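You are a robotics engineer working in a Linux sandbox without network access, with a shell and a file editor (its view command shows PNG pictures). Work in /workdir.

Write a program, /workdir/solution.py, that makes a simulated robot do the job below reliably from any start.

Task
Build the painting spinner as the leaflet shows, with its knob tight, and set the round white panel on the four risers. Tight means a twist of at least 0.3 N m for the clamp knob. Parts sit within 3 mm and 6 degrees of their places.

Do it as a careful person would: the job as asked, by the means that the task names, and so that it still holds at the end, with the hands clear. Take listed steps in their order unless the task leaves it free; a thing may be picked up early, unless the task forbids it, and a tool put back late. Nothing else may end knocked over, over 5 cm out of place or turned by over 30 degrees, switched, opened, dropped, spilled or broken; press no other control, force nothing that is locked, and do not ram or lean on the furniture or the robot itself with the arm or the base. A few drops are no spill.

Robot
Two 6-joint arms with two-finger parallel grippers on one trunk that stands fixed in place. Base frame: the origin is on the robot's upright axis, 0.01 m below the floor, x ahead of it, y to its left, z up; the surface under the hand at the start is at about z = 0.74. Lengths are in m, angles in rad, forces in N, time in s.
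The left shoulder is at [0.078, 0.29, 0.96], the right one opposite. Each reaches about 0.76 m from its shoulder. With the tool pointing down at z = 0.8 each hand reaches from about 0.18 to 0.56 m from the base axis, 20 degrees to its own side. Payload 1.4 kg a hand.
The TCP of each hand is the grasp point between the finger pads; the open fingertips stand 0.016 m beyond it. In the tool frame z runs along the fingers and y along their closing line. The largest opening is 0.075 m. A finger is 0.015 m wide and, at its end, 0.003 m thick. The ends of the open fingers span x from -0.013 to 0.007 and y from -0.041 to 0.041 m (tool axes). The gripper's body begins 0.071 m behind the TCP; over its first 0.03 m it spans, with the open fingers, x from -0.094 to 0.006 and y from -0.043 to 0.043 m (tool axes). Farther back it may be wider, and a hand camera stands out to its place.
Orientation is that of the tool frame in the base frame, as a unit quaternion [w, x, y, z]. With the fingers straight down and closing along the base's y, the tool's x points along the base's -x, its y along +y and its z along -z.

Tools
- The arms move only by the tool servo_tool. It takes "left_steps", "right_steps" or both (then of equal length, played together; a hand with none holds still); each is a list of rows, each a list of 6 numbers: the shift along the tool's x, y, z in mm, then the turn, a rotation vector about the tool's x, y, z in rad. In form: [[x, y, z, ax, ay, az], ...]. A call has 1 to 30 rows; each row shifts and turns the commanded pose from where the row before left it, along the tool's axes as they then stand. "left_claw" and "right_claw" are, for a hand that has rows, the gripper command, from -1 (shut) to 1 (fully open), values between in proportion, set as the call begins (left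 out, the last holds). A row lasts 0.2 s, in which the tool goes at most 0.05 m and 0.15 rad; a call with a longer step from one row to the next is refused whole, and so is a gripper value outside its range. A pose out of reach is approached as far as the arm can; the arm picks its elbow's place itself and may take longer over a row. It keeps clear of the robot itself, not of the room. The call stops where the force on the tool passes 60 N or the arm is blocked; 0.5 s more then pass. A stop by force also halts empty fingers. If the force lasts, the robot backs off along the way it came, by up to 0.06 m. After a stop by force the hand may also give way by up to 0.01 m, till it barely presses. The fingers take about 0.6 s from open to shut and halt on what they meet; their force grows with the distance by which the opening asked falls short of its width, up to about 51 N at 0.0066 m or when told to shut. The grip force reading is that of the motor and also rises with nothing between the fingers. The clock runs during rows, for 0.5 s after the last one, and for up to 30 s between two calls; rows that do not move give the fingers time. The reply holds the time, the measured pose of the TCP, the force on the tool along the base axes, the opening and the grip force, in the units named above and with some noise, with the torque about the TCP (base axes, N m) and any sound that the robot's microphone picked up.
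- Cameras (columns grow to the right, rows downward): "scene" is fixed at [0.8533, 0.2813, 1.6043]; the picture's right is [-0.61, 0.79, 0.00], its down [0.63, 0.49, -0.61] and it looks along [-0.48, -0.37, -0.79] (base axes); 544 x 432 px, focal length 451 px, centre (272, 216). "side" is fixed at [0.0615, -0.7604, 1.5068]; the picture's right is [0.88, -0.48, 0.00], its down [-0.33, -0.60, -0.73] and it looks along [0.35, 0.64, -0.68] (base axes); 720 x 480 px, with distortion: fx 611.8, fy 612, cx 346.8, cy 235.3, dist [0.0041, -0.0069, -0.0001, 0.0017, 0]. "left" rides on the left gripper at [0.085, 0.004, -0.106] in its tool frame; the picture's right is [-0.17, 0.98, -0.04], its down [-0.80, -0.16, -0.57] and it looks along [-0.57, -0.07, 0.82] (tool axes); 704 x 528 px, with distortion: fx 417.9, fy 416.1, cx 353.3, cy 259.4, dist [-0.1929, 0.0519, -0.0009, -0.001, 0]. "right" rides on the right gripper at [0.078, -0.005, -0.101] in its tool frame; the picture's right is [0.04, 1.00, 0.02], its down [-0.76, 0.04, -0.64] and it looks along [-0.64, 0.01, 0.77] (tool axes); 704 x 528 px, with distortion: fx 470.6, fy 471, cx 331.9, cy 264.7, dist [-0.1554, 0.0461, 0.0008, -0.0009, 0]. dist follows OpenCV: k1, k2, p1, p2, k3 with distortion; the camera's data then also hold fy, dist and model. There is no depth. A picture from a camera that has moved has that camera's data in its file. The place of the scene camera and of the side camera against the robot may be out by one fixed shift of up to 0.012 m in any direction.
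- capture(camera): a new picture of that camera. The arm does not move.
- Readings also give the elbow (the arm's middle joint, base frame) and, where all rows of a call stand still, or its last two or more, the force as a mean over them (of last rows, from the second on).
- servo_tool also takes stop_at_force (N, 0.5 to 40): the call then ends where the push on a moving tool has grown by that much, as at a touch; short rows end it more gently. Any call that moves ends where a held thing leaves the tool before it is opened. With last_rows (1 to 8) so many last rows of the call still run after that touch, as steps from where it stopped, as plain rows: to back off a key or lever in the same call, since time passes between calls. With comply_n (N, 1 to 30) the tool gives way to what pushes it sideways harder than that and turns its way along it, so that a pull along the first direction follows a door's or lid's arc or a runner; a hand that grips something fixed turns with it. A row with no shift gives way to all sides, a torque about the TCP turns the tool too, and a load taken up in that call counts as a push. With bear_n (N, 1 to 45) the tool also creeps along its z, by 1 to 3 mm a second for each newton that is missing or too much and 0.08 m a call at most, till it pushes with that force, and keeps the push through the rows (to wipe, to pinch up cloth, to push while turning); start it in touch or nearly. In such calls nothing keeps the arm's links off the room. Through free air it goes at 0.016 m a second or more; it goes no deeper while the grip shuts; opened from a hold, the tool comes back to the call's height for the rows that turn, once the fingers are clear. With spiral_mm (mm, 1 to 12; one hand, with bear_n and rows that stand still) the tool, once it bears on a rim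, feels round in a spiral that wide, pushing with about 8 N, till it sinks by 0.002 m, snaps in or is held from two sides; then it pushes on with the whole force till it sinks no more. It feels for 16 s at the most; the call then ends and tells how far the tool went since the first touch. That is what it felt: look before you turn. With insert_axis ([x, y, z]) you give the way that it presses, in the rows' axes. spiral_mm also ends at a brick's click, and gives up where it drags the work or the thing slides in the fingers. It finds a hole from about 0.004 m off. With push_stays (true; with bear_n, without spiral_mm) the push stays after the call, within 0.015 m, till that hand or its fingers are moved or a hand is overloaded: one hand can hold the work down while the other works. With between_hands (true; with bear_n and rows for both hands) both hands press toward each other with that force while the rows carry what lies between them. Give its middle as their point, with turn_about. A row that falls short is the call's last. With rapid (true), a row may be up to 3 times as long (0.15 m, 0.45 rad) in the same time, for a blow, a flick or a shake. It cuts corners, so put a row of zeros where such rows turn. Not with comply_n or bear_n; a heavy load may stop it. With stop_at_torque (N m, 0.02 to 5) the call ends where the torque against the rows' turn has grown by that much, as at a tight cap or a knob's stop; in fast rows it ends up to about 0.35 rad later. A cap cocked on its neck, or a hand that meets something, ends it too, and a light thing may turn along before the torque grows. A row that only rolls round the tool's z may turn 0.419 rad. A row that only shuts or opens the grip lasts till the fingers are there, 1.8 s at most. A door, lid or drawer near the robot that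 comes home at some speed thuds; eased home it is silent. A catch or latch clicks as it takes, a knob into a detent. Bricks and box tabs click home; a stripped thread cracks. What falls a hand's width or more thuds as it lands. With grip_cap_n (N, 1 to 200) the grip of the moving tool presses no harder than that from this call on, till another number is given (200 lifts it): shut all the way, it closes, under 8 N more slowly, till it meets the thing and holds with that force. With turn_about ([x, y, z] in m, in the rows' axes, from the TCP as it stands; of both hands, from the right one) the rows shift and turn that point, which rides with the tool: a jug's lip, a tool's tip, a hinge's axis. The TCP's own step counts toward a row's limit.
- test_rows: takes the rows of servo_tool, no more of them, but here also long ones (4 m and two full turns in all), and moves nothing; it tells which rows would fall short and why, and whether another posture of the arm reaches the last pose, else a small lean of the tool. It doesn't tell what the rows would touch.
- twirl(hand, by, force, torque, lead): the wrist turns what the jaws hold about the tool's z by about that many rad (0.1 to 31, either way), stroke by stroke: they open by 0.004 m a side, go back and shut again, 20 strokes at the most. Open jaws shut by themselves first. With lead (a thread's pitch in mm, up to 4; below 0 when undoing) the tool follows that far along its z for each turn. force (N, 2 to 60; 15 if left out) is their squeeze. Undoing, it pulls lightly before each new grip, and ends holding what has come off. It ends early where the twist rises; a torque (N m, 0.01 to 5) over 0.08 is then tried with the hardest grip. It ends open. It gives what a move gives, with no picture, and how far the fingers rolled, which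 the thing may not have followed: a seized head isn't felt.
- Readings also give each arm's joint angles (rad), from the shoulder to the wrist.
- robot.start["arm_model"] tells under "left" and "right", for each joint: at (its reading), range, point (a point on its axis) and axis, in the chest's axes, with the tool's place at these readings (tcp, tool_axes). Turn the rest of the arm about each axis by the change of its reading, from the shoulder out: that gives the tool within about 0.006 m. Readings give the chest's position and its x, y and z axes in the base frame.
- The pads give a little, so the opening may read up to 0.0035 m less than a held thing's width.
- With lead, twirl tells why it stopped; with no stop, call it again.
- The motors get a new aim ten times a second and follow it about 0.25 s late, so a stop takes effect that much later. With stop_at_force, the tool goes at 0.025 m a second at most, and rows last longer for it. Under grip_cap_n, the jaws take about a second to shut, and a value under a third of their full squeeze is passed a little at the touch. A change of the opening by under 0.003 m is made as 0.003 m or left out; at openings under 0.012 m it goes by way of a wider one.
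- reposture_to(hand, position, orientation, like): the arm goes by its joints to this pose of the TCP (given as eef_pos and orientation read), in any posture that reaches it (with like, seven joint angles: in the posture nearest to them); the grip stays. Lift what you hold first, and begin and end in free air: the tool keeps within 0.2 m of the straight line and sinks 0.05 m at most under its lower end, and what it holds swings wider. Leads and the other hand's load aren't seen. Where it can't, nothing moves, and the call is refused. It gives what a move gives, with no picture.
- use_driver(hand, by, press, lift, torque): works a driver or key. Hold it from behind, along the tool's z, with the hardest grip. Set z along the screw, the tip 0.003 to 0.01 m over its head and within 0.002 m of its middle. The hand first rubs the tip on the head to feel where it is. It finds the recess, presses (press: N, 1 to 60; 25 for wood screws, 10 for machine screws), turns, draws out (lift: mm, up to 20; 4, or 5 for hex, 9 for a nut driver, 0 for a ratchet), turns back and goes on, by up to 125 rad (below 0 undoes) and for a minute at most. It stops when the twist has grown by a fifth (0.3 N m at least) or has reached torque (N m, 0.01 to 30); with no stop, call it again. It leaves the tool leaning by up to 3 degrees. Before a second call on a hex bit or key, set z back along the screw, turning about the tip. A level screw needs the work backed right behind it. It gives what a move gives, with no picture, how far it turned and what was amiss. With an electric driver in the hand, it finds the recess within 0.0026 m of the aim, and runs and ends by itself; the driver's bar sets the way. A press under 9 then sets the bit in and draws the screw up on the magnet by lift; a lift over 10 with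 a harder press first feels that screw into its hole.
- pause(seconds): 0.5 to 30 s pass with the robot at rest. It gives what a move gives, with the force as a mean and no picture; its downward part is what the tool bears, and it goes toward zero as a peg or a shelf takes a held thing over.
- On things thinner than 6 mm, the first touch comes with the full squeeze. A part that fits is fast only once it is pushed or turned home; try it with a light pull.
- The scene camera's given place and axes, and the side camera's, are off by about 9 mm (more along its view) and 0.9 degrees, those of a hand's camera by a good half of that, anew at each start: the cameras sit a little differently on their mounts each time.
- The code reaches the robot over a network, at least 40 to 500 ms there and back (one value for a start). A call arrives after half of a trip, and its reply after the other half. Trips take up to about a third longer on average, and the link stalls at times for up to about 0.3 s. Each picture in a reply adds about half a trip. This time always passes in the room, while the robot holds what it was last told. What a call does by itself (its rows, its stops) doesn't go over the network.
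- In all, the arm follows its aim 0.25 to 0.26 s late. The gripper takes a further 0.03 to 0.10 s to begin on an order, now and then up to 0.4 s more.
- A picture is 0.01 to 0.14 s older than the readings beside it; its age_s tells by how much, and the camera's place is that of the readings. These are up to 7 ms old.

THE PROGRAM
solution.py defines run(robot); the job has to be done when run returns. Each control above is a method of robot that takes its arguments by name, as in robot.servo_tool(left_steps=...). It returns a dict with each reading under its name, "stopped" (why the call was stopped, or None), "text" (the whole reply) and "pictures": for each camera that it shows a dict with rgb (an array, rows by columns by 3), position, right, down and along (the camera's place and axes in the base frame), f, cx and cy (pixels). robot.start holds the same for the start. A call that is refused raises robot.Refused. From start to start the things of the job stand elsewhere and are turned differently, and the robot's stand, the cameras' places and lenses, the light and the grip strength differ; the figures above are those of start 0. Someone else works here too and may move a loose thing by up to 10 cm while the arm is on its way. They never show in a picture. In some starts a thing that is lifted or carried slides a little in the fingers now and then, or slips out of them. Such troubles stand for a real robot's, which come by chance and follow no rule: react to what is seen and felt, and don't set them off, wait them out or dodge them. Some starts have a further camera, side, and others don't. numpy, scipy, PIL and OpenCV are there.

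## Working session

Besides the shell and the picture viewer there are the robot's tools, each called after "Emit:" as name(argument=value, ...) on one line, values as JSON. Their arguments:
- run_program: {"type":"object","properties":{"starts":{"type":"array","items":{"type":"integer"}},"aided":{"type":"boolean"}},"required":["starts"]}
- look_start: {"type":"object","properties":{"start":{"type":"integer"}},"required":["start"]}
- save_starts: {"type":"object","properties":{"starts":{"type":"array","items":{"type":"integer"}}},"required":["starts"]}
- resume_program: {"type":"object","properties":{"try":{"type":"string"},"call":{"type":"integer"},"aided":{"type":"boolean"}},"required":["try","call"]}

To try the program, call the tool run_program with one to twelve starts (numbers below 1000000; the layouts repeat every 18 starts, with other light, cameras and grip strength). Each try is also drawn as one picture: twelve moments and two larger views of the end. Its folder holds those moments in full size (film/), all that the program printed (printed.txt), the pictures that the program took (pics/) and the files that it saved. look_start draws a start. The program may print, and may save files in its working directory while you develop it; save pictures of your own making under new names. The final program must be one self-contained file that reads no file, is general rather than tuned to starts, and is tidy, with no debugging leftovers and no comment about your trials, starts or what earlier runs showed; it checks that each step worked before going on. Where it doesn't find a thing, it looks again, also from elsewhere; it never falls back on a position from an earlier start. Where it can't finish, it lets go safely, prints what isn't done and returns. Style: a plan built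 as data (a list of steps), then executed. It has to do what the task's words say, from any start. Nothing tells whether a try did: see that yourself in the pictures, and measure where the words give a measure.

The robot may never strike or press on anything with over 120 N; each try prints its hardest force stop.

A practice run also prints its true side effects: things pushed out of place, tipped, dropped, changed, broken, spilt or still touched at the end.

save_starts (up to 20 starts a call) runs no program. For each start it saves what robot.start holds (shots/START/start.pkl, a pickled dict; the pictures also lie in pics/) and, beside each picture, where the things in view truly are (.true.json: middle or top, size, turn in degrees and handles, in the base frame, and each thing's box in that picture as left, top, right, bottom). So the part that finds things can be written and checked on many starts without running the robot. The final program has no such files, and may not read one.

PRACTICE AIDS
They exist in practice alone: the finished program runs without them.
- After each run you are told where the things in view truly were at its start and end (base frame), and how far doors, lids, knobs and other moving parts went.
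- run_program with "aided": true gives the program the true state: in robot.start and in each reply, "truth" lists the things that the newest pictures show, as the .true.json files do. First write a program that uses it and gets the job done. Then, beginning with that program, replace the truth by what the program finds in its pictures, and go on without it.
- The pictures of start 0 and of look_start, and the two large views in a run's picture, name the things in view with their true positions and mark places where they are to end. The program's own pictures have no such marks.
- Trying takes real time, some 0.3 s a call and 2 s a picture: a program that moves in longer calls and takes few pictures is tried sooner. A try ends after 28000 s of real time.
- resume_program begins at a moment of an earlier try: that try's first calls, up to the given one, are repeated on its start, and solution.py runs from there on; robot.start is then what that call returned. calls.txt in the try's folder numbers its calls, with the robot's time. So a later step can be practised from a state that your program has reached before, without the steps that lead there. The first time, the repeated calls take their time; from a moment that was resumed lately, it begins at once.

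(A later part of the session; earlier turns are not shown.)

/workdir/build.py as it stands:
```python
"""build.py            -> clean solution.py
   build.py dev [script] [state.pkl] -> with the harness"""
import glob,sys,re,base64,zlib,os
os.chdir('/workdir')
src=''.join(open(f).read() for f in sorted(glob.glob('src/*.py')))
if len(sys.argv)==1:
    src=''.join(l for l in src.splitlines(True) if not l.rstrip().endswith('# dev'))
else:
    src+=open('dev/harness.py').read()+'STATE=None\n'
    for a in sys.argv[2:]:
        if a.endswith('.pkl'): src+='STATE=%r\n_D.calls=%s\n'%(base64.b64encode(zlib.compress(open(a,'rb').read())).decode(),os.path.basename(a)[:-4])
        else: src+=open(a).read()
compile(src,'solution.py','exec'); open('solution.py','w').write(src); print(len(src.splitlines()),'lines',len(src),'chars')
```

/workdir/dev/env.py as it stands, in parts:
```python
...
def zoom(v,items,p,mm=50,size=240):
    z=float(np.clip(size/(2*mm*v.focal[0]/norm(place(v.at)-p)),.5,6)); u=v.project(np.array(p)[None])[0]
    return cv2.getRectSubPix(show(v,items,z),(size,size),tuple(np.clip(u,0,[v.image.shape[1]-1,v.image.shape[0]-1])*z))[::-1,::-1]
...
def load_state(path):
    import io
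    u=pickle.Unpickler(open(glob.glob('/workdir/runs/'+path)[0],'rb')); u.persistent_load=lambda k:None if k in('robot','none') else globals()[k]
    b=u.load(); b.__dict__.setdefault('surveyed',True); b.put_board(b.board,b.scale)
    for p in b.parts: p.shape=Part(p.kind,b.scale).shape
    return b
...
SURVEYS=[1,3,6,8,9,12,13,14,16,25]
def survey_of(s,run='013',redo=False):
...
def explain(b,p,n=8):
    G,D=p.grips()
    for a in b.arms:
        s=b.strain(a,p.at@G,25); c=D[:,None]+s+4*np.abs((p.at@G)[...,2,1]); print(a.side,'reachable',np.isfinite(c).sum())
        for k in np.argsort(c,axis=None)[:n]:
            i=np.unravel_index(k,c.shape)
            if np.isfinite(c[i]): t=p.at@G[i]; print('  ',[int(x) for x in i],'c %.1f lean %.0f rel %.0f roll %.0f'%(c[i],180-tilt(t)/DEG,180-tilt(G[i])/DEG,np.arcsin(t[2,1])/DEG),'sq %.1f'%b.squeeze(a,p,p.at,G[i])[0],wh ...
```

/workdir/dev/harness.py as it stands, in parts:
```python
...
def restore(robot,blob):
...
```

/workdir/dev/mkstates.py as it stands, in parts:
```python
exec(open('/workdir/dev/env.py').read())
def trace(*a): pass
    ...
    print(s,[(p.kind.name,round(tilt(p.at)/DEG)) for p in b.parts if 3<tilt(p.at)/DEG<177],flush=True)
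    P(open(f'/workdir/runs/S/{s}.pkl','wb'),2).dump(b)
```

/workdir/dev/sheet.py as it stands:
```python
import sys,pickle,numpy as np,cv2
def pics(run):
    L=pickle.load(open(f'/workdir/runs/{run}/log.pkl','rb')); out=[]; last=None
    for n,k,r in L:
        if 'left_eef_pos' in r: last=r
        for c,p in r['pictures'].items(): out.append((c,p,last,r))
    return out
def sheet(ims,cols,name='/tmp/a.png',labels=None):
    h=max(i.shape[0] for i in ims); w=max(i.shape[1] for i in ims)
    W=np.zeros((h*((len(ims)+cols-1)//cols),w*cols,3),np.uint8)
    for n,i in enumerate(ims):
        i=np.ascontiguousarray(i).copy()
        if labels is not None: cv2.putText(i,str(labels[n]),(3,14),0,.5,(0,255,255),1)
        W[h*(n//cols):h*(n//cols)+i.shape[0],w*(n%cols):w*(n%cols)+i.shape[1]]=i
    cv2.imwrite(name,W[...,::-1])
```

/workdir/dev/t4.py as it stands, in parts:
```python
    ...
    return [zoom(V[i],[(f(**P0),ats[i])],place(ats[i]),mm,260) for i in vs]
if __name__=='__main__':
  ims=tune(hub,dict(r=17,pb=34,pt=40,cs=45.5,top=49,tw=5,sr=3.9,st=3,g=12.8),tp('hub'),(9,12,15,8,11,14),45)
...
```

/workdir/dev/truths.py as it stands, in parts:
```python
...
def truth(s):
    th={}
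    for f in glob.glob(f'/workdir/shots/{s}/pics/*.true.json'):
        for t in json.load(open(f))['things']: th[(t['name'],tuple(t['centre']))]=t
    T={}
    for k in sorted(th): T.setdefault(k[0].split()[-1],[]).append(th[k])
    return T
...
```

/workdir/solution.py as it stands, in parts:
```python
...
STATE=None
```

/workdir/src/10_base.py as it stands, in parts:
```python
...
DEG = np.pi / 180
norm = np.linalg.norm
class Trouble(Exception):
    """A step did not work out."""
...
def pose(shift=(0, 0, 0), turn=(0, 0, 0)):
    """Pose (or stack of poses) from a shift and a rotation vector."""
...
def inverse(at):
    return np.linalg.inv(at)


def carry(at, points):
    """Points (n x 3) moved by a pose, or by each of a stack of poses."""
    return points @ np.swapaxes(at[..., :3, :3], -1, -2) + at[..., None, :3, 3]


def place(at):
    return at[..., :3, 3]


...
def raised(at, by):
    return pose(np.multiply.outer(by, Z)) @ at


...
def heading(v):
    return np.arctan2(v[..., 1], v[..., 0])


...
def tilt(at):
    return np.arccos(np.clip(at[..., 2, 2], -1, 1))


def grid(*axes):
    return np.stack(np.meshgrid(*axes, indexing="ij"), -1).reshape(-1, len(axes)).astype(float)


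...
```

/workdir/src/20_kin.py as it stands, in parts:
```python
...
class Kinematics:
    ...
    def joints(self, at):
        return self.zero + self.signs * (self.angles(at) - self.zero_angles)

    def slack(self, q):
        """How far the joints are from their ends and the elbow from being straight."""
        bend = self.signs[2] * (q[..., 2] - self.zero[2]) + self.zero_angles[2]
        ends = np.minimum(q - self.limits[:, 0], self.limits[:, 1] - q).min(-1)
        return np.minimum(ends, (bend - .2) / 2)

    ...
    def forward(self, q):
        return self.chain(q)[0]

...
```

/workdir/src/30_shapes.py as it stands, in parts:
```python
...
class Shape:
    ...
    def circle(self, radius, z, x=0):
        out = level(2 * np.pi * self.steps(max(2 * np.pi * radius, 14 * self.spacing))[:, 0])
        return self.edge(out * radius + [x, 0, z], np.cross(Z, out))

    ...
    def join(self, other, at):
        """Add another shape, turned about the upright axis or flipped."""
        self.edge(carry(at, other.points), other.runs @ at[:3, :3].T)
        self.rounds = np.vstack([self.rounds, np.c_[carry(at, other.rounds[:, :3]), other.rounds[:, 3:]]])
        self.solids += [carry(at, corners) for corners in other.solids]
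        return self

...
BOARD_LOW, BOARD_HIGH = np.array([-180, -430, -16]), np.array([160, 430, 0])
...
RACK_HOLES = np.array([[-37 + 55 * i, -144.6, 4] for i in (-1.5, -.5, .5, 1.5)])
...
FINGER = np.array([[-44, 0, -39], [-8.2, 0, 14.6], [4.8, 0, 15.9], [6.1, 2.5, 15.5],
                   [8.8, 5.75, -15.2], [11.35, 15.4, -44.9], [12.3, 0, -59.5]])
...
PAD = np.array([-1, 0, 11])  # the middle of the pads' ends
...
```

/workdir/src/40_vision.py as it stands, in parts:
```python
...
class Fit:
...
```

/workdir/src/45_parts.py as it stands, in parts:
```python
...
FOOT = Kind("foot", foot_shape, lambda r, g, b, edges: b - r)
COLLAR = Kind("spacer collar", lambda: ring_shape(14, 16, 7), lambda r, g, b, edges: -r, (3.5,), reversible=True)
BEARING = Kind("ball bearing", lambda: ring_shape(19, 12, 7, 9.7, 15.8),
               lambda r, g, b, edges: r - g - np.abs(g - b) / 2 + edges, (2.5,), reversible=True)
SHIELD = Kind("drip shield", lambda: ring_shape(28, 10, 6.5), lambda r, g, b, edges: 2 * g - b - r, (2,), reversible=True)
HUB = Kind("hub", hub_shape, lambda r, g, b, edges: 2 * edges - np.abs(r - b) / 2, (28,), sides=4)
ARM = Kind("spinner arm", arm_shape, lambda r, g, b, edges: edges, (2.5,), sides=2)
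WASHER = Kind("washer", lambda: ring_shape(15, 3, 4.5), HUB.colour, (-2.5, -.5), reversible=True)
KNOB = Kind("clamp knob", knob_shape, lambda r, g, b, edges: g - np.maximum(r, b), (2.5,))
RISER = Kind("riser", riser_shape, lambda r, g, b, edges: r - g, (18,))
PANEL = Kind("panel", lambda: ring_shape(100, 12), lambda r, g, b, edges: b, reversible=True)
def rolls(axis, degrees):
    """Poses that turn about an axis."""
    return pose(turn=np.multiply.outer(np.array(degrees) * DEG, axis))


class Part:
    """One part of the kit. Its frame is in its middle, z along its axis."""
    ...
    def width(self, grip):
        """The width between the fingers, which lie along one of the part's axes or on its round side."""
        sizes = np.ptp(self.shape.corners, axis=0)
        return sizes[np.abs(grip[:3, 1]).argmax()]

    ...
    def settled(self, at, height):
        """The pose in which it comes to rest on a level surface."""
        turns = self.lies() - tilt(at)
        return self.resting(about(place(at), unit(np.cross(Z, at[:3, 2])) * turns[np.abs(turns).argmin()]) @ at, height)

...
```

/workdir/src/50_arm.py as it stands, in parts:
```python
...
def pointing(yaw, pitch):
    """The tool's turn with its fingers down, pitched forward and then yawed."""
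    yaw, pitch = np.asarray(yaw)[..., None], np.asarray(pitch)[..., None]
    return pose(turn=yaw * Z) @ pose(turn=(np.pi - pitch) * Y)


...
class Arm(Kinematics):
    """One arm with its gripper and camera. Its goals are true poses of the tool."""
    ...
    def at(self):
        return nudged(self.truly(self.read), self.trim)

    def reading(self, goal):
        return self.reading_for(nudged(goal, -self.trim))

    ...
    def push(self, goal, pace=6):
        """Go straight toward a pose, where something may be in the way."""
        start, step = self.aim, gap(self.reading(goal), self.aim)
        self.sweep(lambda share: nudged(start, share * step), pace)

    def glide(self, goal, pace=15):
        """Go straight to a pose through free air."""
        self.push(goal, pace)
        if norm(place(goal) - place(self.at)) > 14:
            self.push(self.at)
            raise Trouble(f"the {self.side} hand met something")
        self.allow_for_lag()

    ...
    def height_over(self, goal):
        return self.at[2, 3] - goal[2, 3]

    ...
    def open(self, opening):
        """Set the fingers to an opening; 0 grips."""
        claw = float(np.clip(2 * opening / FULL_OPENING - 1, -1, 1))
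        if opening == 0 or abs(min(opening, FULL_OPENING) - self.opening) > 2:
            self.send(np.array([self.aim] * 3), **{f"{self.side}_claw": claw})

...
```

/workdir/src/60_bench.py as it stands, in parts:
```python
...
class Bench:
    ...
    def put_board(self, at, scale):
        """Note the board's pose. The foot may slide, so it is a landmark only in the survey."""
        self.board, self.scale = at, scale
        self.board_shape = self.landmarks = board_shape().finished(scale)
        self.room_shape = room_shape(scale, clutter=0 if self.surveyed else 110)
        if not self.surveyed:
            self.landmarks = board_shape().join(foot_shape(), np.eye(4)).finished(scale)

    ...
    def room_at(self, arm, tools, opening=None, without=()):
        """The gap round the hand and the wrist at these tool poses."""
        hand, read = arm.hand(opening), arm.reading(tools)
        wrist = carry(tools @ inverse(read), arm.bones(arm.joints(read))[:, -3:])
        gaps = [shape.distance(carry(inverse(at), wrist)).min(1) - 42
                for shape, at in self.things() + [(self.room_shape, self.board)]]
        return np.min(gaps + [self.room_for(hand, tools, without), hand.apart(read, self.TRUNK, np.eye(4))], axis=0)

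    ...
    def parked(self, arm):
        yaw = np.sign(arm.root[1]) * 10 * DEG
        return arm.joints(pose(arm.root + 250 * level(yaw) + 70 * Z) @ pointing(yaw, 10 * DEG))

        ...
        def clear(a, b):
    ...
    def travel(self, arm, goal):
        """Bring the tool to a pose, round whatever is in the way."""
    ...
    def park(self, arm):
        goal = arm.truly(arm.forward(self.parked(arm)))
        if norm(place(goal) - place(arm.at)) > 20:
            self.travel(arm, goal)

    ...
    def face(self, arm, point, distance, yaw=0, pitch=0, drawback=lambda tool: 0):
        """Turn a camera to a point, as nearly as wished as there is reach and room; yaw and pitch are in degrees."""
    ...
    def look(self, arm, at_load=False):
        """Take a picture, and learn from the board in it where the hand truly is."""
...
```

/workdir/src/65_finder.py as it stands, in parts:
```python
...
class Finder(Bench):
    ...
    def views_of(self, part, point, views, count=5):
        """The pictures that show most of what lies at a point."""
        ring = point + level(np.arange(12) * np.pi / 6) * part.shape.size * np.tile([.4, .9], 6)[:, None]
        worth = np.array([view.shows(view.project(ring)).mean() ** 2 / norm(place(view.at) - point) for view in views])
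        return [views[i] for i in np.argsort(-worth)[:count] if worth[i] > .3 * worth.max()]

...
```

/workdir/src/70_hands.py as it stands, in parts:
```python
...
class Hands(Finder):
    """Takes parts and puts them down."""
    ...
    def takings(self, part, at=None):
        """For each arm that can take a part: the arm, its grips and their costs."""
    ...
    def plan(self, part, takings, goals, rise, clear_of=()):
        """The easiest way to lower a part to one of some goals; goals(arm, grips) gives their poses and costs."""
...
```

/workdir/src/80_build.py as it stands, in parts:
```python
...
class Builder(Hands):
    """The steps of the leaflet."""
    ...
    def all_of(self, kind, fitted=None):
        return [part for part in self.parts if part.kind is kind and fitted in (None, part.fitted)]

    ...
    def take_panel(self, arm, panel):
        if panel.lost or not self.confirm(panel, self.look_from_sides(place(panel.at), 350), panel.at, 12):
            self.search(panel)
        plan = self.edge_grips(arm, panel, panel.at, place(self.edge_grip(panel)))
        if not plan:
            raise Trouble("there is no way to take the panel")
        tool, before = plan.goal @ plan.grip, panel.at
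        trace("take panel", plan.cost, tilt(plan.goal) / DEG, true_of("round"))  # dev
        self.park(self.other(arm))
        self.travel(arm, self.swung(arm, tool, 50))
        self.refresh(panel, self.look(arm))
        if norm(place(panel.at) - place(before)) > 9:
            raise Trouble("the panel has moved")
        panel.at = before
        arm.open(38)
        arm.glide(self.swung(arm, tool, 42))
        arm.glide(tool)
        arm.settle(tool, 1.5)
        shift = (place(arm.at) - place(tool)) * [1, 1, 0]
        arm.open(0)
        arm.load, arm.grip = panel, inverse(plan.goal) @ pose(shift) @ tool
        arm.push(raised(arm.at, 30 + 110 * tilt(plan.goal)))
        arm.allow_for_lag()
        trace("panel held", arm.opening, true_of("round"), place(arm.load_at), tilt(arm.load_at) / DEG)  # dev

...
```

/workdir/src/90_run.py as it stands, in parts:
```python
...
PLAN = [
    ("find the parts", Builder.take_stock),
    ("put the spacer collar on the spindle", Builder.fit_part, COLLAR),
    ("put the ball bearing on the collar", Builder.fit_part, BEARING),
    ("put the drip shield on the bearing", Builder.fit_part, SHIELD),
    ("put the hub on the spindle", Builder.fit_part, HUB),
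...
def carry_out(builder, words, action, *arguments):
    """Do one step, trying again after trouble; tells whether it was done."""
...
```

```bash
cd /workdir/dev; cat > fake.py <<'E'
"""planning-only run with perfect perception"""
exec(open('/workdir/dev/env.py').read())
import traceback as _tb
exec(compile(open('/workdir/src/90_run.py').read(),'90_run','exec'))
LOG=[]; V=os.environ.get('V')
def trace(*a):
    if V: print(*a)
    if a[0]=='take': LOG.append('%s:%s%.1f/%.0f/%.0f'%(a[1].split()[-1][:4],a[2][0],a[3],a[5],a[6]))
    if a[0]=='spin': LOG.append('spin%.0f'%a[1])
    if a[0]=='brace': LOG.append('br%d'%a[1])
    if a[0]=='take panel': LOG.append('pan%.1f'%a[1])
    if a[0]=='TROUBLE': LOG.append('\n  !! %s %s\n'%(a[2],a[3][-3:]))
def trace_fit(*a): pass
def true_of(*a): return ''
def checkpoint(*a): pass
class R:
    class Refused(Exception): pass
def send(s,aims,**o):
    if s.slack(s.joints(aims)).min()<-.0: raise Trouble('OUT OF REACH %.2f'%s.slack(s.joints(aims)).min())
    s.aim=s.read=aims[-1]; s.force=np.zeros(3); s.moment=np.array([0,0,s.b.knob_turned/20*(s.b.knob_twist<.55 and not o)])
    for k,v in o.items(): s.opening=max((v+1)*37.5,5)
Arm.send=send; Arm.holds=lambda s,w=None:True
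Builder.look=lambda s,a,at_load=False:None
Builder.sight_spinner=lambda *a:None; Builder.sight_load=lambda *a:True; Builder.sits=lambda *a:True
def confirm(s,p,v,g,r=0): p.at,p.lost=g,False; return True
def search(s,p): p.at,p.lost=p.settled(p.at,s.board[2,3]),False
Builder.confirm=confirm; Builder.search=search
_sa=Hands.set_aside
def sa(s,plan): _sa(s,plan); LOG.append('ASIDE(%.0f>%.0f)'%(tilt(plan.goal)/DEG,tilt(plan.part.at)/DEG))
Hands.set_aside=sa
def scan(v,sh,poses,*a): return poses
def fit(v,sh,at,*a): return Fit(at,.7,500,3,None)
def best_fit(v,sh,g,*a): return fit(v,sh,g[0])
NAMES=dict(foot=FOOT,riser=RISER,washer=WASHER,panel=PANEL,knob=KNOB,shield=SHIELD,bearing=BEARING,arm=ARM,hub=HUB,collar=COLLAR)
def state(s):
    if os.path.exists(f'/workdir/runs/S/{s}.pkl'): b=load_state(f'S/{s}.pkl')
    else:
        b=load_state('S/%d.pkl'%SURVEYS[s%10]); T=truth(s); r=np.array([t['centre'] for t in T['riser']])*1e3; sc=norm(r[-1]-r[0])/165
        Rz=pose(turn=Z*heading(r[-1]-r[0])); b.put_board(pose(r.mean(0)-sc*(Rz[:3,:3]@RACK_HOLES.mean(0)+25.5*Z))@Rz,sc); b.parts=[]
        for n,k in NAMES.items():
            for t in T.get(n,[0]):
                p=Part(k,sc); p.lost=False; b.parts.append(p)
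                if k is FOOT: p.at=raised(b.board,p.height/2); continue
                c=np.array(t['centre'])*1e3; ti=t['tilt']; p.at=pose(c,Z*t['yaw']*DEG)@rolls(X,ti)
                if 3<ti<70:
                    l=carry(inverse(b.board),c[None])[0]/sc; d=np.array([-X,-Y,X,Y])[np.abs(np.r_[l[:2]-BOARD_LOW[:2],l[:2]-BOARD_HIGH[:2]]).argmin()]
                    p.at=pose(c,np.cross(Z,Rz[:3,:3]@d)*ti*DEG)
                elif k is HUB and ti>70: p.at=pose(c,Z*(t['yaw']+180)*DEG)@rolls(X,ti)
                elif ti==90 and s%18==14: p.at[:3,:3]=load_state('S/14.pkl').all_of(k)[0].at[:3,:3]
    b.robot=R
    for a in b.arms: a.b=b; a.aim=a.read=a.forward(b.parked(a)); a.opening=75
    return b
def go(b,steps):
    for st in steps:
        if not carry_out(b,*st): LOG.append('FAILED '+st[0]); return False
    return True
ATTEMPTS=2
if __name__=='__main__':
  for s in map(int,sys.argv[1:]):
    t0=time.time(); LOG.clear(); b=state(s); go(b,PLAN[1:]); print(s,' '.join(LOG),'%.0fs'%(time.time()-t0),flush=True)
E
export OMP_NUM_THREADS=1; python fake.py 1 3 6 8 9 0 4 5 >/tmp/o1 2>&1 & python fake.py 12 13 14 16 25 34 27 26 > /tmp/o2 2>&1; wait; cat /tmp/o1 /tmp/o2
```

```text
Could not yet set riser 3 in its arm's middle hole: the right arm has no clear way
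Could not yet lay the panel on the risers: the right arm has no clear way
Could not yet lay the panel on the risers: the right arm has no clear way
1 coll:l0.8/16/16 bear:r0.4/16/16 shie:l3.7/23/48 hub:l1.0/24/24 arm:r1.0/0/0 arm:r0.8/8/8 wash:r2.5/24/24 knob:l4.5/32/32 br14 rise:r0.1/8/8 rise:r0.6/8/8 rise:r1.6/16/16 
  !! the right arm has no clear way ['insert', 'hover', 'travel']
 rise:r0.3/16/16 rise:r2.6/40/40 spin-15 pan3.0 
  !! the right arm has no clear way ['lay_panel', 'travel']
 
  !! the right arm has no clear way ['lay_panel', 'travel']
 FAILED lay the panel on the risers 45s
Could not yet put the spacer collar on the spindle: there is no way to take the spacer collar
Could not yet put the spacer collar on the spindle: there is no way to take the spacer collar
3 knob:l0.1/0/0 ASIDE(0>0) 
  !! there is no way to take the spacer collar ['fit_part', 'fetch', 'make_way']
 
  !! there is no way to take the spacer collar ['fit_part', 'fetch', 'make_way']
 FAILED put the spacer collar on the spindle 18s
6 coll:l2.4/40/40 bear:l12.1/36/8 ASIDE(88>90) bear:l3.2/42/48 shie:l2.5/40/40 hub:l2.7/40/40 arm:r1.2/0/0 arm:r1.2/16/16 wash:r2.6/24/24 knob:r1.1/16/16 br13 rise:r0.2/8/8 rise:r0.2/8/8 rise:r1.6/16/16 spin-30 rise:r1.3/24/24 pan2.0 41s
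Could not yet put the hub on the spindle: there is no way to take the hub
Could not yet put the hub on the spindle: there is no way to take the hub
8 coll:r2.1/16/32 bear:l3.5/40/40 shie:l3.4/40/40 
  !! there is no way to take the hub ['fit_part', 'fetch', 'make_way']
 
  !! there is no way to take the hub ['fit_part', 'fetch', 'make_way']
 FAILED put the hub on the spindle 6s
Could not yet put the spacer collar on the spindle: there is no way to take the spacer collar
Could not yet put the spacer collar on the spindle: there is no way to take the spacer collar
9 
  !! there is no way to take the spacer collar ['fit_part', 'fetch', 'make_way']
 
  !! there is no way to take the spacer collar ['fit_part', 'fetch', 'make_way']
 FAILED put the spacer collar on the spindle 1s
0 coll:r1.4/24/24 bear:l3.3/40/40 shie:l2.5/40/40 hub:l3.4/40/40 arm:r1.2/0/0 arm:r0.6/8/8 wash:r2.4/16/16 knob:r8.3/19/56 br11 rise:r0.4/8/8 rise:r0.6/8/8 rise:r2.3/16/16 spin-30 rise:r3.1/40/40 pan0.9 49s
Could not yet screw the clamp knob tight: there is no way to take the clamp knob
Could not yet screw the clamp knob tight: there is no way to take the clamp knob
4 coll:l3.3/40/40 bear:l2.9/40/40 shie:l2.6/40/40 hub:l2.9/40/40 arm:r1.5/24/24 arm:r1.9/24/24 wash:l4.6/40/40 
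  !! there is no way to take the clamp knob ['screw_on_knob', 'fetch', 'make_way']
 
  !! there is no way to take the clamp knob ['screw_on_knob', 'fetch', 'make_way']
 FAILED screw the clamp knob tight 11s
5 coll:l2.3/40/40 bear:r2.3/40/40 shie:l2.4/40/40 hub:l2.5/40/40 arm:r1.6/24/24 arm:l1.9/24/24 wash:l4.0/40/40 knob:l5.5/0/0 ASIDE(0>0) knob:r5.5/40/40 br9 rise:r1.0/24/24 rise:r1.5/24/24 spin-30 rise:r1.8/32/32 spin-90 rise:r2.0/32/32 pan1.0 39s
Could not yet put the ball bearing on the collar: there is no way to bring the ball bearing to its place
Could not yet put the ball bearing on the collar: there is no way to bring the ball bearing to its place
12 coll:l6.6/48/48 knob:l0.8/16/16 ASIDE(0>0) knob:l0.9/24/24 ASIDE(0>0) knob:l1.0/24/24 ASIDE(0>0) knob:l0.9/24/24 ASIDE(0>0) knob:l1.0/24/24 ASIDE(0>0) 
  !! there is no way to bring the ball bearing to its place ['fit_part', 'fetch']
 knob:l1.3/24/24 ASIDE(0>0) knob:l1.1/24/24 ASIDE(0>0) knob:l1.3/24/24 ASIDE(0>0) knob:l1.2/24/24 ASIDE(0>0) knob:l1.5/24/24 ASIDE(0>0) 
  !! there is no way to bring the ball bearing to its place ['fit_part', 'fetch']
 FAILED put the ball bearing on the collar 28s
13 coll:l2.1/32/32 bear:r2.8/32/32 shie:l2.2/32/32 hub:l2.4/40/40 arm:r3.1/24/24 arm:l1.9/24/24 wash:l3.5/40/40 knob:r4.5/14/32 br11 rise:r0.7/16/16 rise:r1.2/24/24 rise:r3.4/40/40 spin30 rise:r3.9/40/40 pan0.9 37s
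Could not yet set riser 4 in its arm's middle hole: the right arm has no clear way
14 coll:l9.0/35/40 ASIDE(16>0) coll:l1.5/32/32 bear:l1.6/32/32 shie:l1.6/32/32 hub:l1.9/32/32 arm:r0.9/8/8 arm:l1.5/24/24 wash:l3.1/32/32 knob:l8.4/36/56 br13 rise:r0.2/0/0 rise:r0.3/8/8 rise:r1.6/32/32 rise:r3.8/32/32 
  !! the right arm has no clear way ['insert', 'hover', 'travel']
 rise:r1.1/32/32 pan1.0 50s
16 coll:r3.2/40/40 bear:r0.1/0/0 shie:r0.2/0/0 hub:r1.1/24/24 arm:l8.5/16/55 arm:r0.1/51/0 arm:r1.2/8/8 wash:r2.3/24/24 knob:r2.8/24/24 ASIDE(0>0) knob:r1.6/16/16 br14 rise:r0.2/8/8 rise:r0.2/8/8 rise:r1.6/32/32 rise:r3.6/16/16 pan1.1 36s
25 coll:r5.6/24/24 bear:r1.8/32/32 shie:r1.9/32/32 hub:l2.6/40/40 arm:r0.6/8/8 arm:r0.9/8/8 wash:r2.4/24/24 knob:l2.0/0/0 ASIDE(0>0) knob:r2.0/24/24 br17 rise:r0.3/8/8 rise:r0.3/8/8 rise:r1.1/16/16 spin-30 rise:r1.4/24/24 pan0.7 42s
Could not yet lay the other arm across it, notch down: there is no way to take the spinner arm
Could not yet lay the other arm across it, notch down: there is no way to take the spinner arm
34 coll:r2.7/40/40 bear:r0.0/0/0 shie:r0.0/0/0 hub:r1.0/24/24 arm:l6.9/32/70 arm:r0.4/77/8 
  !! there is no way to take the spinner arm ['fit_part', 'fetch', 'make_way']
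 
  !! there is no way to take the spinner arm ['fit_part', 'fetch', 'make_way']
 FAILED lay the other arm across it, notch down 12s
Could not yet put the spacer collar on the spindle: there is no way to take the spacer collar
Could not yet put the spacer collar on the spindle: there is no way to take the spacer collar
27 
  !! there is no way to take the spacer collar ['fit_part', 'fetch', 'make_way']
 
  !! there is no way to take the spacer collar ['fit_part', 'fetch', 'make_way']
 FAILED put the spacer collar on the spindle 1s
Could not yet put the hub on the spindle: there is no way to take the hub
Could not yet put the hub on the spindle: there is no way to take the hub
26 coll:r0.8/13/24 bear:l2.8/40/40 shie:l2.6/40/40 
  !! there is no way to take the hub ['fit_part', 'fetch', 'make_way']
 
  !! there is no way to take the hub ['fit_part', 'fetch', 'make_way']
 FAILED put the hub on the spindle 6s
```

```bash
cd /workdir/dev; cat >> env.py <<'E'
def top(b,size=520,extra=()):
    im=np.full((int(size*.62),size,3),255,np.uint8); k=size/1350
    P=lambda p:np.c_[(700-p[:,1])*k,(850-p[:,0])*k].round().astype(np.int32)
    items=[(b.board_shape,b.board,(160,160,160)),(b.room_shape,b.board,(200,200,100)),(b.TRUNK,np.eye(4),(0,0,0))]+[(p.shape,p.at,(200,0,0) if 5<tilt(p.at)/DEG<175 else (0,0,200)) for p in b.parts]+[(*e,(0,160,0)) for e in extra]
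    for s,at,c in items:
        for so in s.solids: cv2.polylines(im,[cv2.convexHull(P(carry(at,so)))],True,c,1,cv2.LINE_AA)
    for p in b.parts: cv2.putText(im,p.kind.name.split()[-1][0],tuple(P(place(p.at)[None])[0]+[6,-4]),0,.4,(0,0,0))
    for a in b.arms: cv2.circle(im,tuple(P(a.root[None])[0]),3,(0,0,0),-1); cv2.circle(im,tuple(P(a.root[None])[0]),int(600*k),(220,220,220),1)
    return im
E
cat > z3.py <<'E'
from fake import *
ims=[]
for s,k in ((3,COLLAR),(9,COLLAR),(27,COLLAR),(4,KNOB),(12,BEARING),(34,ARM)):
    b=state(s); ims.append(top(b,600)); p=b.all_of(k)[0]; print('==',s,k.name,place(p.at),tilt(p.at)/DEG,[(a.side,len(g),c.min()) for a,g,c in b.takings(p)])
    if k is not ARM: explain(b,p,5)
sheet(ims,2,'/tmp/a.png',[3,9,27,4,12,34])
E
OMP_NUM_THREADS=1 python z3.py
```

```text
== 3 spacer collar [203.05 268.55 740.47] 0.012567960216849854 []
right reachable 37
   [15, 6] c 1.1 lean 32 rel 32 roll -0 sq inf board hand[-5.  0. 15.  7. 24.]; trunk -23
   [15, 5] c 1.1 lean 32 rel 32 roll -0 sq inf board hand[-3.  0. 12.  7. 23.]; trunk -42
   [15, 4] c 1.2 lean 32 rel 32 roll -0 sq inf board hand[-3.  1. 15.  7. 27.]; trunk -55
   [15, 7] c 1.2 lean 32 rel 32 roll -0 sq inf board hand[-6.  0. 15.  6. 27.]; trunk -11
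   [16, 7] c 1.6 lean 40 rel 40 roll -0 sq inf board hand[-6.  0. 15.  5. 23.]; spinner arm hand[ 2.  9. 20. 15. 34.]; spinner arm body2; trunk -11
left reachable 193
   [11, 21] c 0.0 lean 0 rel 0 roll -0 sq inf board hand[-5.  1. 16. 11. 36.]; trunk -32
   [11, 22] c 0.0 lean 0 rel 0 roll -0 sq inf board hand[-2.  1. 16. 11. 36.]; trunk -37
   [11, 23] c 0.0 lean 0 rel 0 roll -0 sq inf board hand[-1.  2. 16. 11. 36.]; trunk -39
   [11, 0] c 0.0 lean 0 rel 0 roll -0 sq inf board hand[ 1.  5. 16. 11. 36.]; trunk -42
   [11, 2] c 0.0 lean 0 rel 0 roll -0 sq inf board hand[-0.  1. 16. 11. 36.]; trunk -36
== 9 spacer collar [660.13 181.07 752.73] 45.297294925912645 []
right reachable 0
left reachable 17
   [24, 5] c 5.5 lean 55 rel 100 roll -4 sq inf board hand[-8. -6. -8. -8. -7.]; board body-8; room hand[-17.  -7.   8.  -5.   9.]; room body-17; hub hand[-13.  -5.  -6.  -8.  -5.]; hub body-13
   [24, 6] c 5.7 lean 55 rel 100 roll 7 sq inf board hand[-8. -8. -7. -7. -6.]; board body-8; room hand[-16.  -6.   9.  -5.   9.]; room body-16; hub hand[-14.  -9.  -3.  -8.  -5.]; hub body-14
   [22, 17] c 5.8 lean 43 rel 88 roll -4 sq inf board hand[ 2.  8. 19.  8. 27.]; board body2; hub hand[-10.  -3.   4.  -6.  -4.]; hub body-10
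   [23, 5] c 6.0 lean 47 rel 92 roll -4 sq inf board hand[-7. -2. 13.  2. 19.]; board body-7; hub hand[-12.  -5.  -1.  -8.  -5.]; hub body-12
   [21, 17] c 6.0 lean 35 rel 80 roll -4 sq inf hub hand[-3.  1.  8. -3. -1.]; hub body-1
== 27 spacer collar [671. 188. 747.] 89.99999999999999 []
right reachable 0
left reachable 18
   [7, 6] c 2.0 lean 58 rel 32 roll 0 sq inf board hand[-8. -7. -8. -7. -7.]; board body-8; room hand[-21. -11.   4. -10.   3.]; room body-21; hub hand[-17. -17.  -8.  -8.  -7.]; hub body-17
   [6, 6] c 2.0 lean 50 rel 40 roll 0 sq inf board hand[-8. -5. 10. -3. 14.]; board body-8; room hand[ 1. 11. 26. 13. 29.]; room body1; hub hand[-17. -12.  -0.  -4.  -7.]; hub body-17
   [5, 6] c 2.2 lean 42 rel 48 roll 0 sq inf hub hand[-7. -1.  7. -4. -2.]; hub body-7
   [7, 7] c 3.1 lean 59 rel 32 roll -15 sq inf board hand[-7. -8. -7. -8. -8.]; board body-8; room hand[-22. -12.   3. -12.   1.]; room body-22; hub hand[-16. -13.  -4.  -5.  -2.]; hub body-16
   [7, 5] c 3.1 lean 59 rel 32 roll 15 sq inf board hand[-8. -8. -8. -8. -7.]; board body-8; room hand[-17.  -7.   8.  -7.   6.]; room body-17; hub hand[-16. -17. -12. -13.  -7.]; hub body-17
== 4 clamp knob [705. 191. 728.] 0.0 []
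right reachable 0
left reachable 9
   [17, 9] c 2.9 lean 48 rel 48 roll 0 sq inf board hand[-7. -7.  7. -5. 12.]; board body-7; room hand[-3.  7. 22. 11. 27.]; room body-3
   [17, 10] c 3.1 lean 48 rel 48 roll 0 sq inf board hand[-7. -7.  7. -5. 10.]; board body-7; room hand[-3.  7. 22. 11. 27.]; room body-3; washer body4; ball bearing hand[-12. -12.  -2. -13.   6.]; ball bearing body-13
   [18, 9] c 3.2 lean 56 rel 56 roll 0 sq inf board hand[-7. -7. -6. -7. -6.]; board body-7; room hand[-23. -13.   2. -12.   2.]; room body-23
   [17, 8] c 3.2 lean 48 rel 48 roll 0 sq inf board hand[-7. -7.  7. -5. 12.]; board body-7; room hand[-3.  7. 22. 11. 27.]; room body-3; hub hand[ 5.  4. -4. -2. -2.]; hub body-4
   [18, 10] c 3.2 lean 56 rel 56 roll 0 sq inf board hand[-7. -7. -6. -7. -6.]; board body-7; room hand[-23. -13.   2. -12.   2.]; room body-23; washer hand[34. 31. 31. 18. -3.]; washer body-3; ball bearing hand[ -0.  -8. -11. -10.  -3.]; ball bearing body-11
== 12 ball bearing [646.47 317.74 747.75] 0.006156508190398179 []
right reachable 0
left reachable 41
   [15, 0] c 1.1 lean 32 rel 32 roll -0 sq inf board hand[-7. -0. 15.  7. 26.]
   [15, 23] c 1.2 lean 32 rel 32 roll -0 sq inf board hand[-6. -0. 15.  7. 28.]
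   [15, 1] c 1.2 lean 32 rel 32 roll -0 sq inf board hand[-7. -0. 13.  7. 25.]; hub hand[-1.  6. 18.  5. 15.]; hub body-1
   [15, 22] c 1.5 lean 32 rel 32 roll -0 sq inf board hand[-4. -0. 15.  7. 24.]
   [16, 2] c 1.6 lean 40 rel 40 roll -0 sq inf board hand[-4. -0. 14.  5. 21.]; hub hand[ 7.  8. 12. -1.  5.]; hub body-1
== 34 spinner arm [500. -38. 743.] 180.0 [('right', 22, np.float64(1.3585062186920127)), ('left', 13, np.float64(1.579964910950755))]
```

View /tmp/a.png

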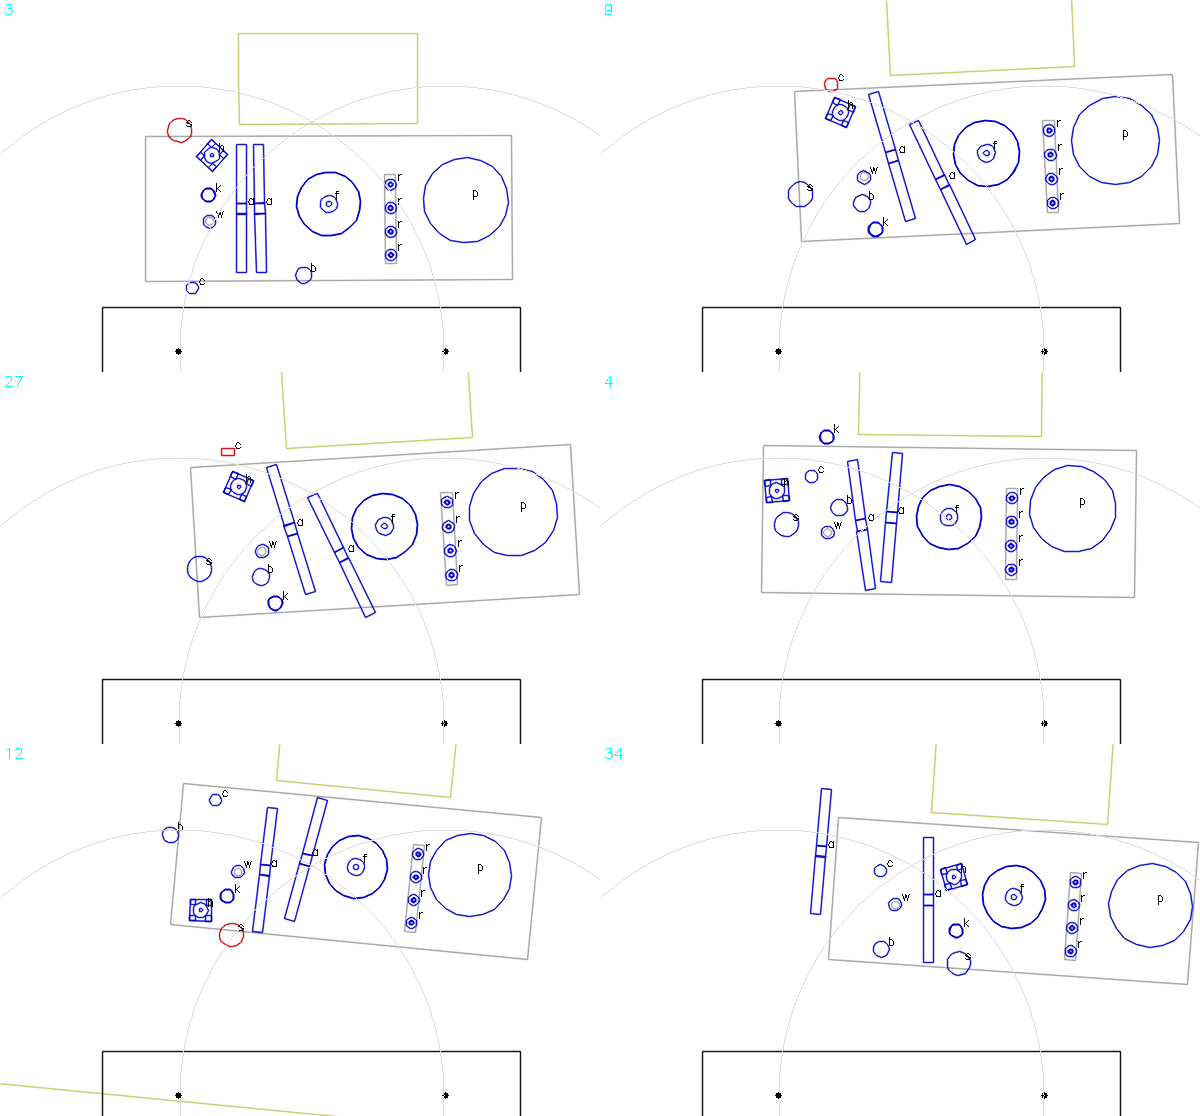

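```bash
cd /workdir/dev; cat > z4.py <<'E'
from fake import *
ims=[]
for s,k in ((12,BEARING),(3,COLLAR),(9,COLLAR)):
    b=state(s); p=b.all_of(k)[0]; _,vs,T,sc=survey_of(s)
    print(s,[(t['centre'],t['foot_top_z'],t['tilt']) for t in T if t['name'].endswith(k.name) or 'foot' in t['name']],b.board[2,3],place(p.at),carry(inverse(b.board),place(p.at)[None])/b.scale)
    vs=b.views_of(p,place(p.at),vs,4); ims.append(np.hstack([zoom(v,[(p.shape,p.at),(b.board_shape,b.board)],place(p.at),70,300) for v in (vs*4)[:4]]))
cv2.imwrite('/tmp/a.png',np.vstack(ims)[...,::-1])
print(truth(12)['bearing'],truth(30)['bearing'],truth(3)['collar'],truth(21)['collar'],truth(4)['knob'],truth(22)['knob'],sep='\n')
E
OMP_NUM_THREADS=1 python z4.py
```

```text
12 [([0.638, 0.329, 0.746], [0.74, 0.751], 0), ([0.57, -0.089, 0.796], [0.755, 0.838], 0)] 756.9523199222892 [646.47 317.74 747.75] [[ 33.5  450.05  -9.79]]
3 [([0.203, 0.268, 0.739], [0.731, 0.747], 0), ([0.392, -0.038, 0.789], [0.747, 0.831], 0)] 748.2663974852571 [203.05 268.55 740.47] [[-196.24  321.27   -8.14]]
9 [([0.654, 0.186, 0.749], [0.732, 0.766], 46), ([0.505, -0.165, 0.793], [0.749, 0.836], 0)] 753.0548909064324 [660.13 181.07 752.73] [[172.03 345.09  -0.32]]
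[{'name': 'ball bearing', 'centre': [0.638, 0.329, 0.746], 'size': [0.036, 0.036, 0.011], 'yaw': -24.0, 'tilt': 0, 'foot_top_z': [0.74, 0.751], 'box': [457, 315, 480, 338]}]
[{'name': 'ball bearing', 'centre': [0.638, 0.329, 0.746], 'size': [0.036, 0.036, 0.011], 'yaw': -24.0, 'tilt': 0, 'foot_top_z': [0.74, 0.751], 'box': [248, 327, 265, 347]}]
[{'name': 'spacer collar', 'centre': [0.203, 0.268, 0.739], 'size': [0.027, 0.027, 0.015], 'yaw': -157.0, 'tilt': 0, 'foot_top_z': [0.731, 0.747]}]
[{'name': 'spacer collar', 'centre': [0.203, 0.268, 0.739], 'size': [0.027, 0.027, 0.015], 'yaw': -157.0, 'tilt': 0, 'foot_top_z': [0.731, 0.747]}]
[{'name': 'clamp knob', 'centre': [0.705, 0.191, 0.728], 'size': [0.031, 0.031, 0.017], 'yaw': -146.0, 'tilt': 0, 'foot_top_z': [0.72, 0.737], 'box': [379, 386, 403, 405]}]
[{'name': 'clamp knob', 'centre': [0.705, 0.191, 0.728], 'size': [0.031, 0.031, 0.017], 'yaw': -146.0, 'tilt': 0, 'foot_top_z': [0.72, 0.737]}]
```

View /tmp/a.png

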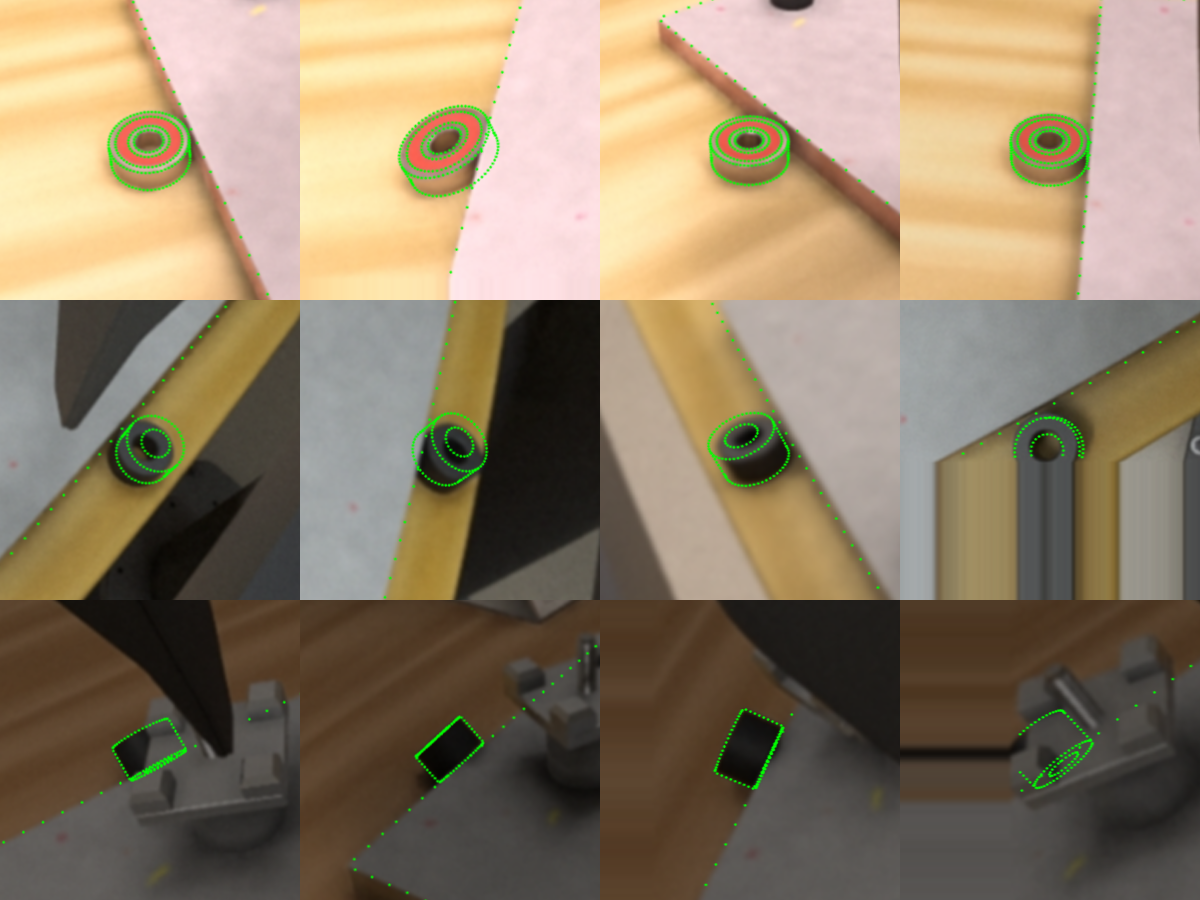

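```bash
cd /workdir/dev; cat > z5.py <<'E'
from fake import *
b=state(4); print([ (a.limits/DEG).round().tolist() for a in b.arms][1], b.arms[1].lengths)
print('lens',[place(load_state(f'S/{s}.pkl').arms[i].lens).round().tolist() for i in (0,1) for s in SURVEYS])
def fine(b,p,pitches,tipsl,offs=(0,),turns=range(0,360,5),spread=9,n=6):
    g=grid(turns,pitches,tipsl,offs); turn,pitch,tips,off=g.T
    t=pose(off[:,None]*X)@pointing(0*pitch,pitch*DEG)@pose(-PAD); t=raised(t,tips-carry(t,FINGER[1:3])[...,2].min(1))
    base=pose(place(p.at)-p.height/2*Z); tools=base@rolls(Z,turn)@t
    for a in b.arms:
        ok=a.slack(a.joints(tools))>-.12
        if not ok.any(): continue
        T=tools[ok]; G=g[ok]; rd=a.reading(T); sl=np.min([a.slack(a.joints(x)) for x in (rd,raised(rd,20))],0); k=sl>-.02; T,G,sl=T[k],G[k],sl[k]
        if not k.any(): continue
        room=np.concatenate([b.room_at(a,T[i:i+200],p.width(np.eye(4))+spread,[p]) for i in range(0,len(T),200)])
        m=np.minimum(room,sl*100); print(a.side,len(T))
        for i in np.argsort(-m)[:n]: print('   turn,pitch,tips,off',G[i],'slack %.2f room %.1f'%(sl[i],room[i]),why(b,a,p,inverse(p.at)@raised(T[i],-3)))
for s,k,pi,tp in ((4,KNOB,range(36,52,1),(3,6,9)),(22,KNOB,range(36,52,1),(3,6,9)),(3,COLLAR,range(-40,44,4),(3,6,9)),(12,BEARING,range(20,48,2),(2.5,4,6))):
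    b=state(s); p=b.all_of(k)[0]; print('==',s,carry(inverse(b.board),place(p.at)[None])/b.scale)
    if k is KNOB: b.parts=[p]
    fine(b,p,pi,tp,(-4,0,4),n=4)
E
OMP_NUM_THREADS=1 python z5.py
```

```text
[[-148.0, 173.0], [-88.0, 118.0], [2.0, 175.0], [-88.0, 88.0], [2.0, 178.0], [-118.0, 118.0]] (np.float64(263.97657107009167), np.float64(252.32992323252356), np.float64(73.94830786990312))
lens [[80.0, -7.0, -99.0], [78.0, -2.0, -92.0], [86.0, -6.0, -102.0], [81.0, 2.0, -112.0], [90.0, -2.0, -116.0], [87.0, -3.0, -107.0], [84.0, -5.0, -103.0], [77.0, -8.0, -103.0], [78.0, -14.0, -97.0], [82.0, -2.0, -105.0], [82.0, 12.0, -112.0], [81.0, 0.0, -98.0], [77.0, 4.0, -100.0], [82.0, 4.0, -106.0], [90.0, 6.0, -98.0], [81.0, -1.0, -102.0], [74.0, 15.0, -98.0], [90.0, 10.0, -104.0], [82.0, 1.0, -103.0], [82.0, 7.0, -106.0]]
== 4 [[181.35 284.19  -8.42]]
left 1028
   turn,pitch,tips,off [355.  41.   9.  -4.] slack 0.05 room 3.2 board body3
   turn,pitch,tips,off [ 0. 41.  9. -4.] slack 0.02 room 3.3 board body3
   turn,pitch,tips,off [350.  41.   9.  -4.] slack 0.05 room 1.9 board hand[ 2.  8. 17.  6. 26.]; board body3
   turn,pitch,tips,off [340.  42.   9.   0.] slack 0.02 room 0.7 board hand[ 1.  8. 17.  6. 20.]; board body1
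== 22 [[181.6  284.19  -8.42]]
left 1811
   turn,pitch,tips,off [ 0. 40.  9.  4.] slack 0.10 room 7.4 
   turn,pitch,tips,off [ 0. 41.  9.  4.] slack 0.13 room 7.4 
   turn,pitch,tips,off [ 0. 42.  9.  4.] slack 0.16 room 7.4 
   turn,pitch,tips,off [ 0. 43.  9.  4.] slack 0.19 room 7.4 
== 3 [[-196.24  321.27   -8.14]]
right 1200
   turn,pitch,tips,off [315. -28.   9.  -4.] slack 0.05 room -1.2 board hand[-1.  3. 16. 10. 29.]; trunk -0
   turn,pitch,tips,off [320. -28.   9.  -4.] slack 0.03 room -1.6 board hand[-1.  3. 17. 10. 29.]; trunk -2
   turn,pitch,tips,off [320. -32.   9.   0.] slack 0.08 room -1.9 board hand[-2.  3. 16. 10. 30.]; spinner arm hand[-1.  6. 17. 13. 28.]; spinner arm body-1
   turn,pitch,tips,off [315. -32.   9.  -4.] slack 0.05 room -1.9 board hand[-2.  3. 17. 10. 28.]; spinner arm hand[-1.  8. 18. 11. 27.]; spinner arm body-1
left 8861
   turn,pitch,tips,off [355. -28.   9.  -4.] slack 0.66 room 2.3 board hand[ 2.  9. 18. 10. 30.]
   turn,pitch,tips,off [  0. -28.   9.  -4.] slack 0.66 room 2.3 board hand[ 2.  9. 18. 10. 31.]
   turn,pitch,tips,off [  5. -28.   9.  -4.] slack 0.67 room 2.3 board hand[ 2.  9. 18. 10. 30.]
   turn,pitch,tips,off [ 10. -28.   9.  -4.] slack 0.67 room 2.2 board hand[ 2.  9. 18. 10. 29.]
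== 12 [[ 33.5  450.05  -9.79]]
left 2261
   turn,pitch,tips,off [60. 42.  6.  4.] slack 0.09 room 1.9 board hand[ 2.  7. 15.  5. 20.]; washer body3
   turn,pitch,tips,off [60. 40.  6.  4.] slack 0.05 room 1.9 board hand[ 2.  7. 15.  6. 20.]
   turn,pitch,tips,off [60. 40.  4.  4.] slack 0.06 room 1.3 board hand[ 1.  6. 13.  4. 19.]; washer body4
   turn,pitch,tips,off [60. 42.  4.  4.] slack 0.10 room 1.2 board hand[ 1.  6. 13.  3. 18.]; washer hand[ 2.  7. 17.  5. 21.]; washer body2
```

```bash
cd /workdir; cat > dev/x7.py <<'E'
def resume(robot):
    b=restore(robot,STATE); a=b.arms[1]; b.park(b.arms[0]); trace('lens',place(a.lens),a.lens[:3,:3])
    for lean in (50,65,80):
        t=pose([540,235,b.board[2,3]])@pointing(-8*DEG,lean*DEG)
        t=raised(t,b.board[2,3]-carry(t,a.body.corners)[:,2].min())
        b.travel(a,raised(t,30)); b.look(a); a.glide(raised(t,12))
        if lean==65:
            b.face(b.arms[0],place(a.at@a.lens),330,0,40); b.look(b.arms[0])
        for h in range(9,-28,-3):
            a.push(raised(t,h)); trace(lean,h,'%.1f'%a.height_over(t),a.force,'tips %.0f'%(carry(a.at,FINGER)[:,2].min()-b.board[2,3]))
            if a.force[2]>12: break
        a.glide(raised(t,30))
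E
python build.py dev runs/022_start8/states/48.pkl dev/x7.py
```

```text
2396 lines 234516 chars
```

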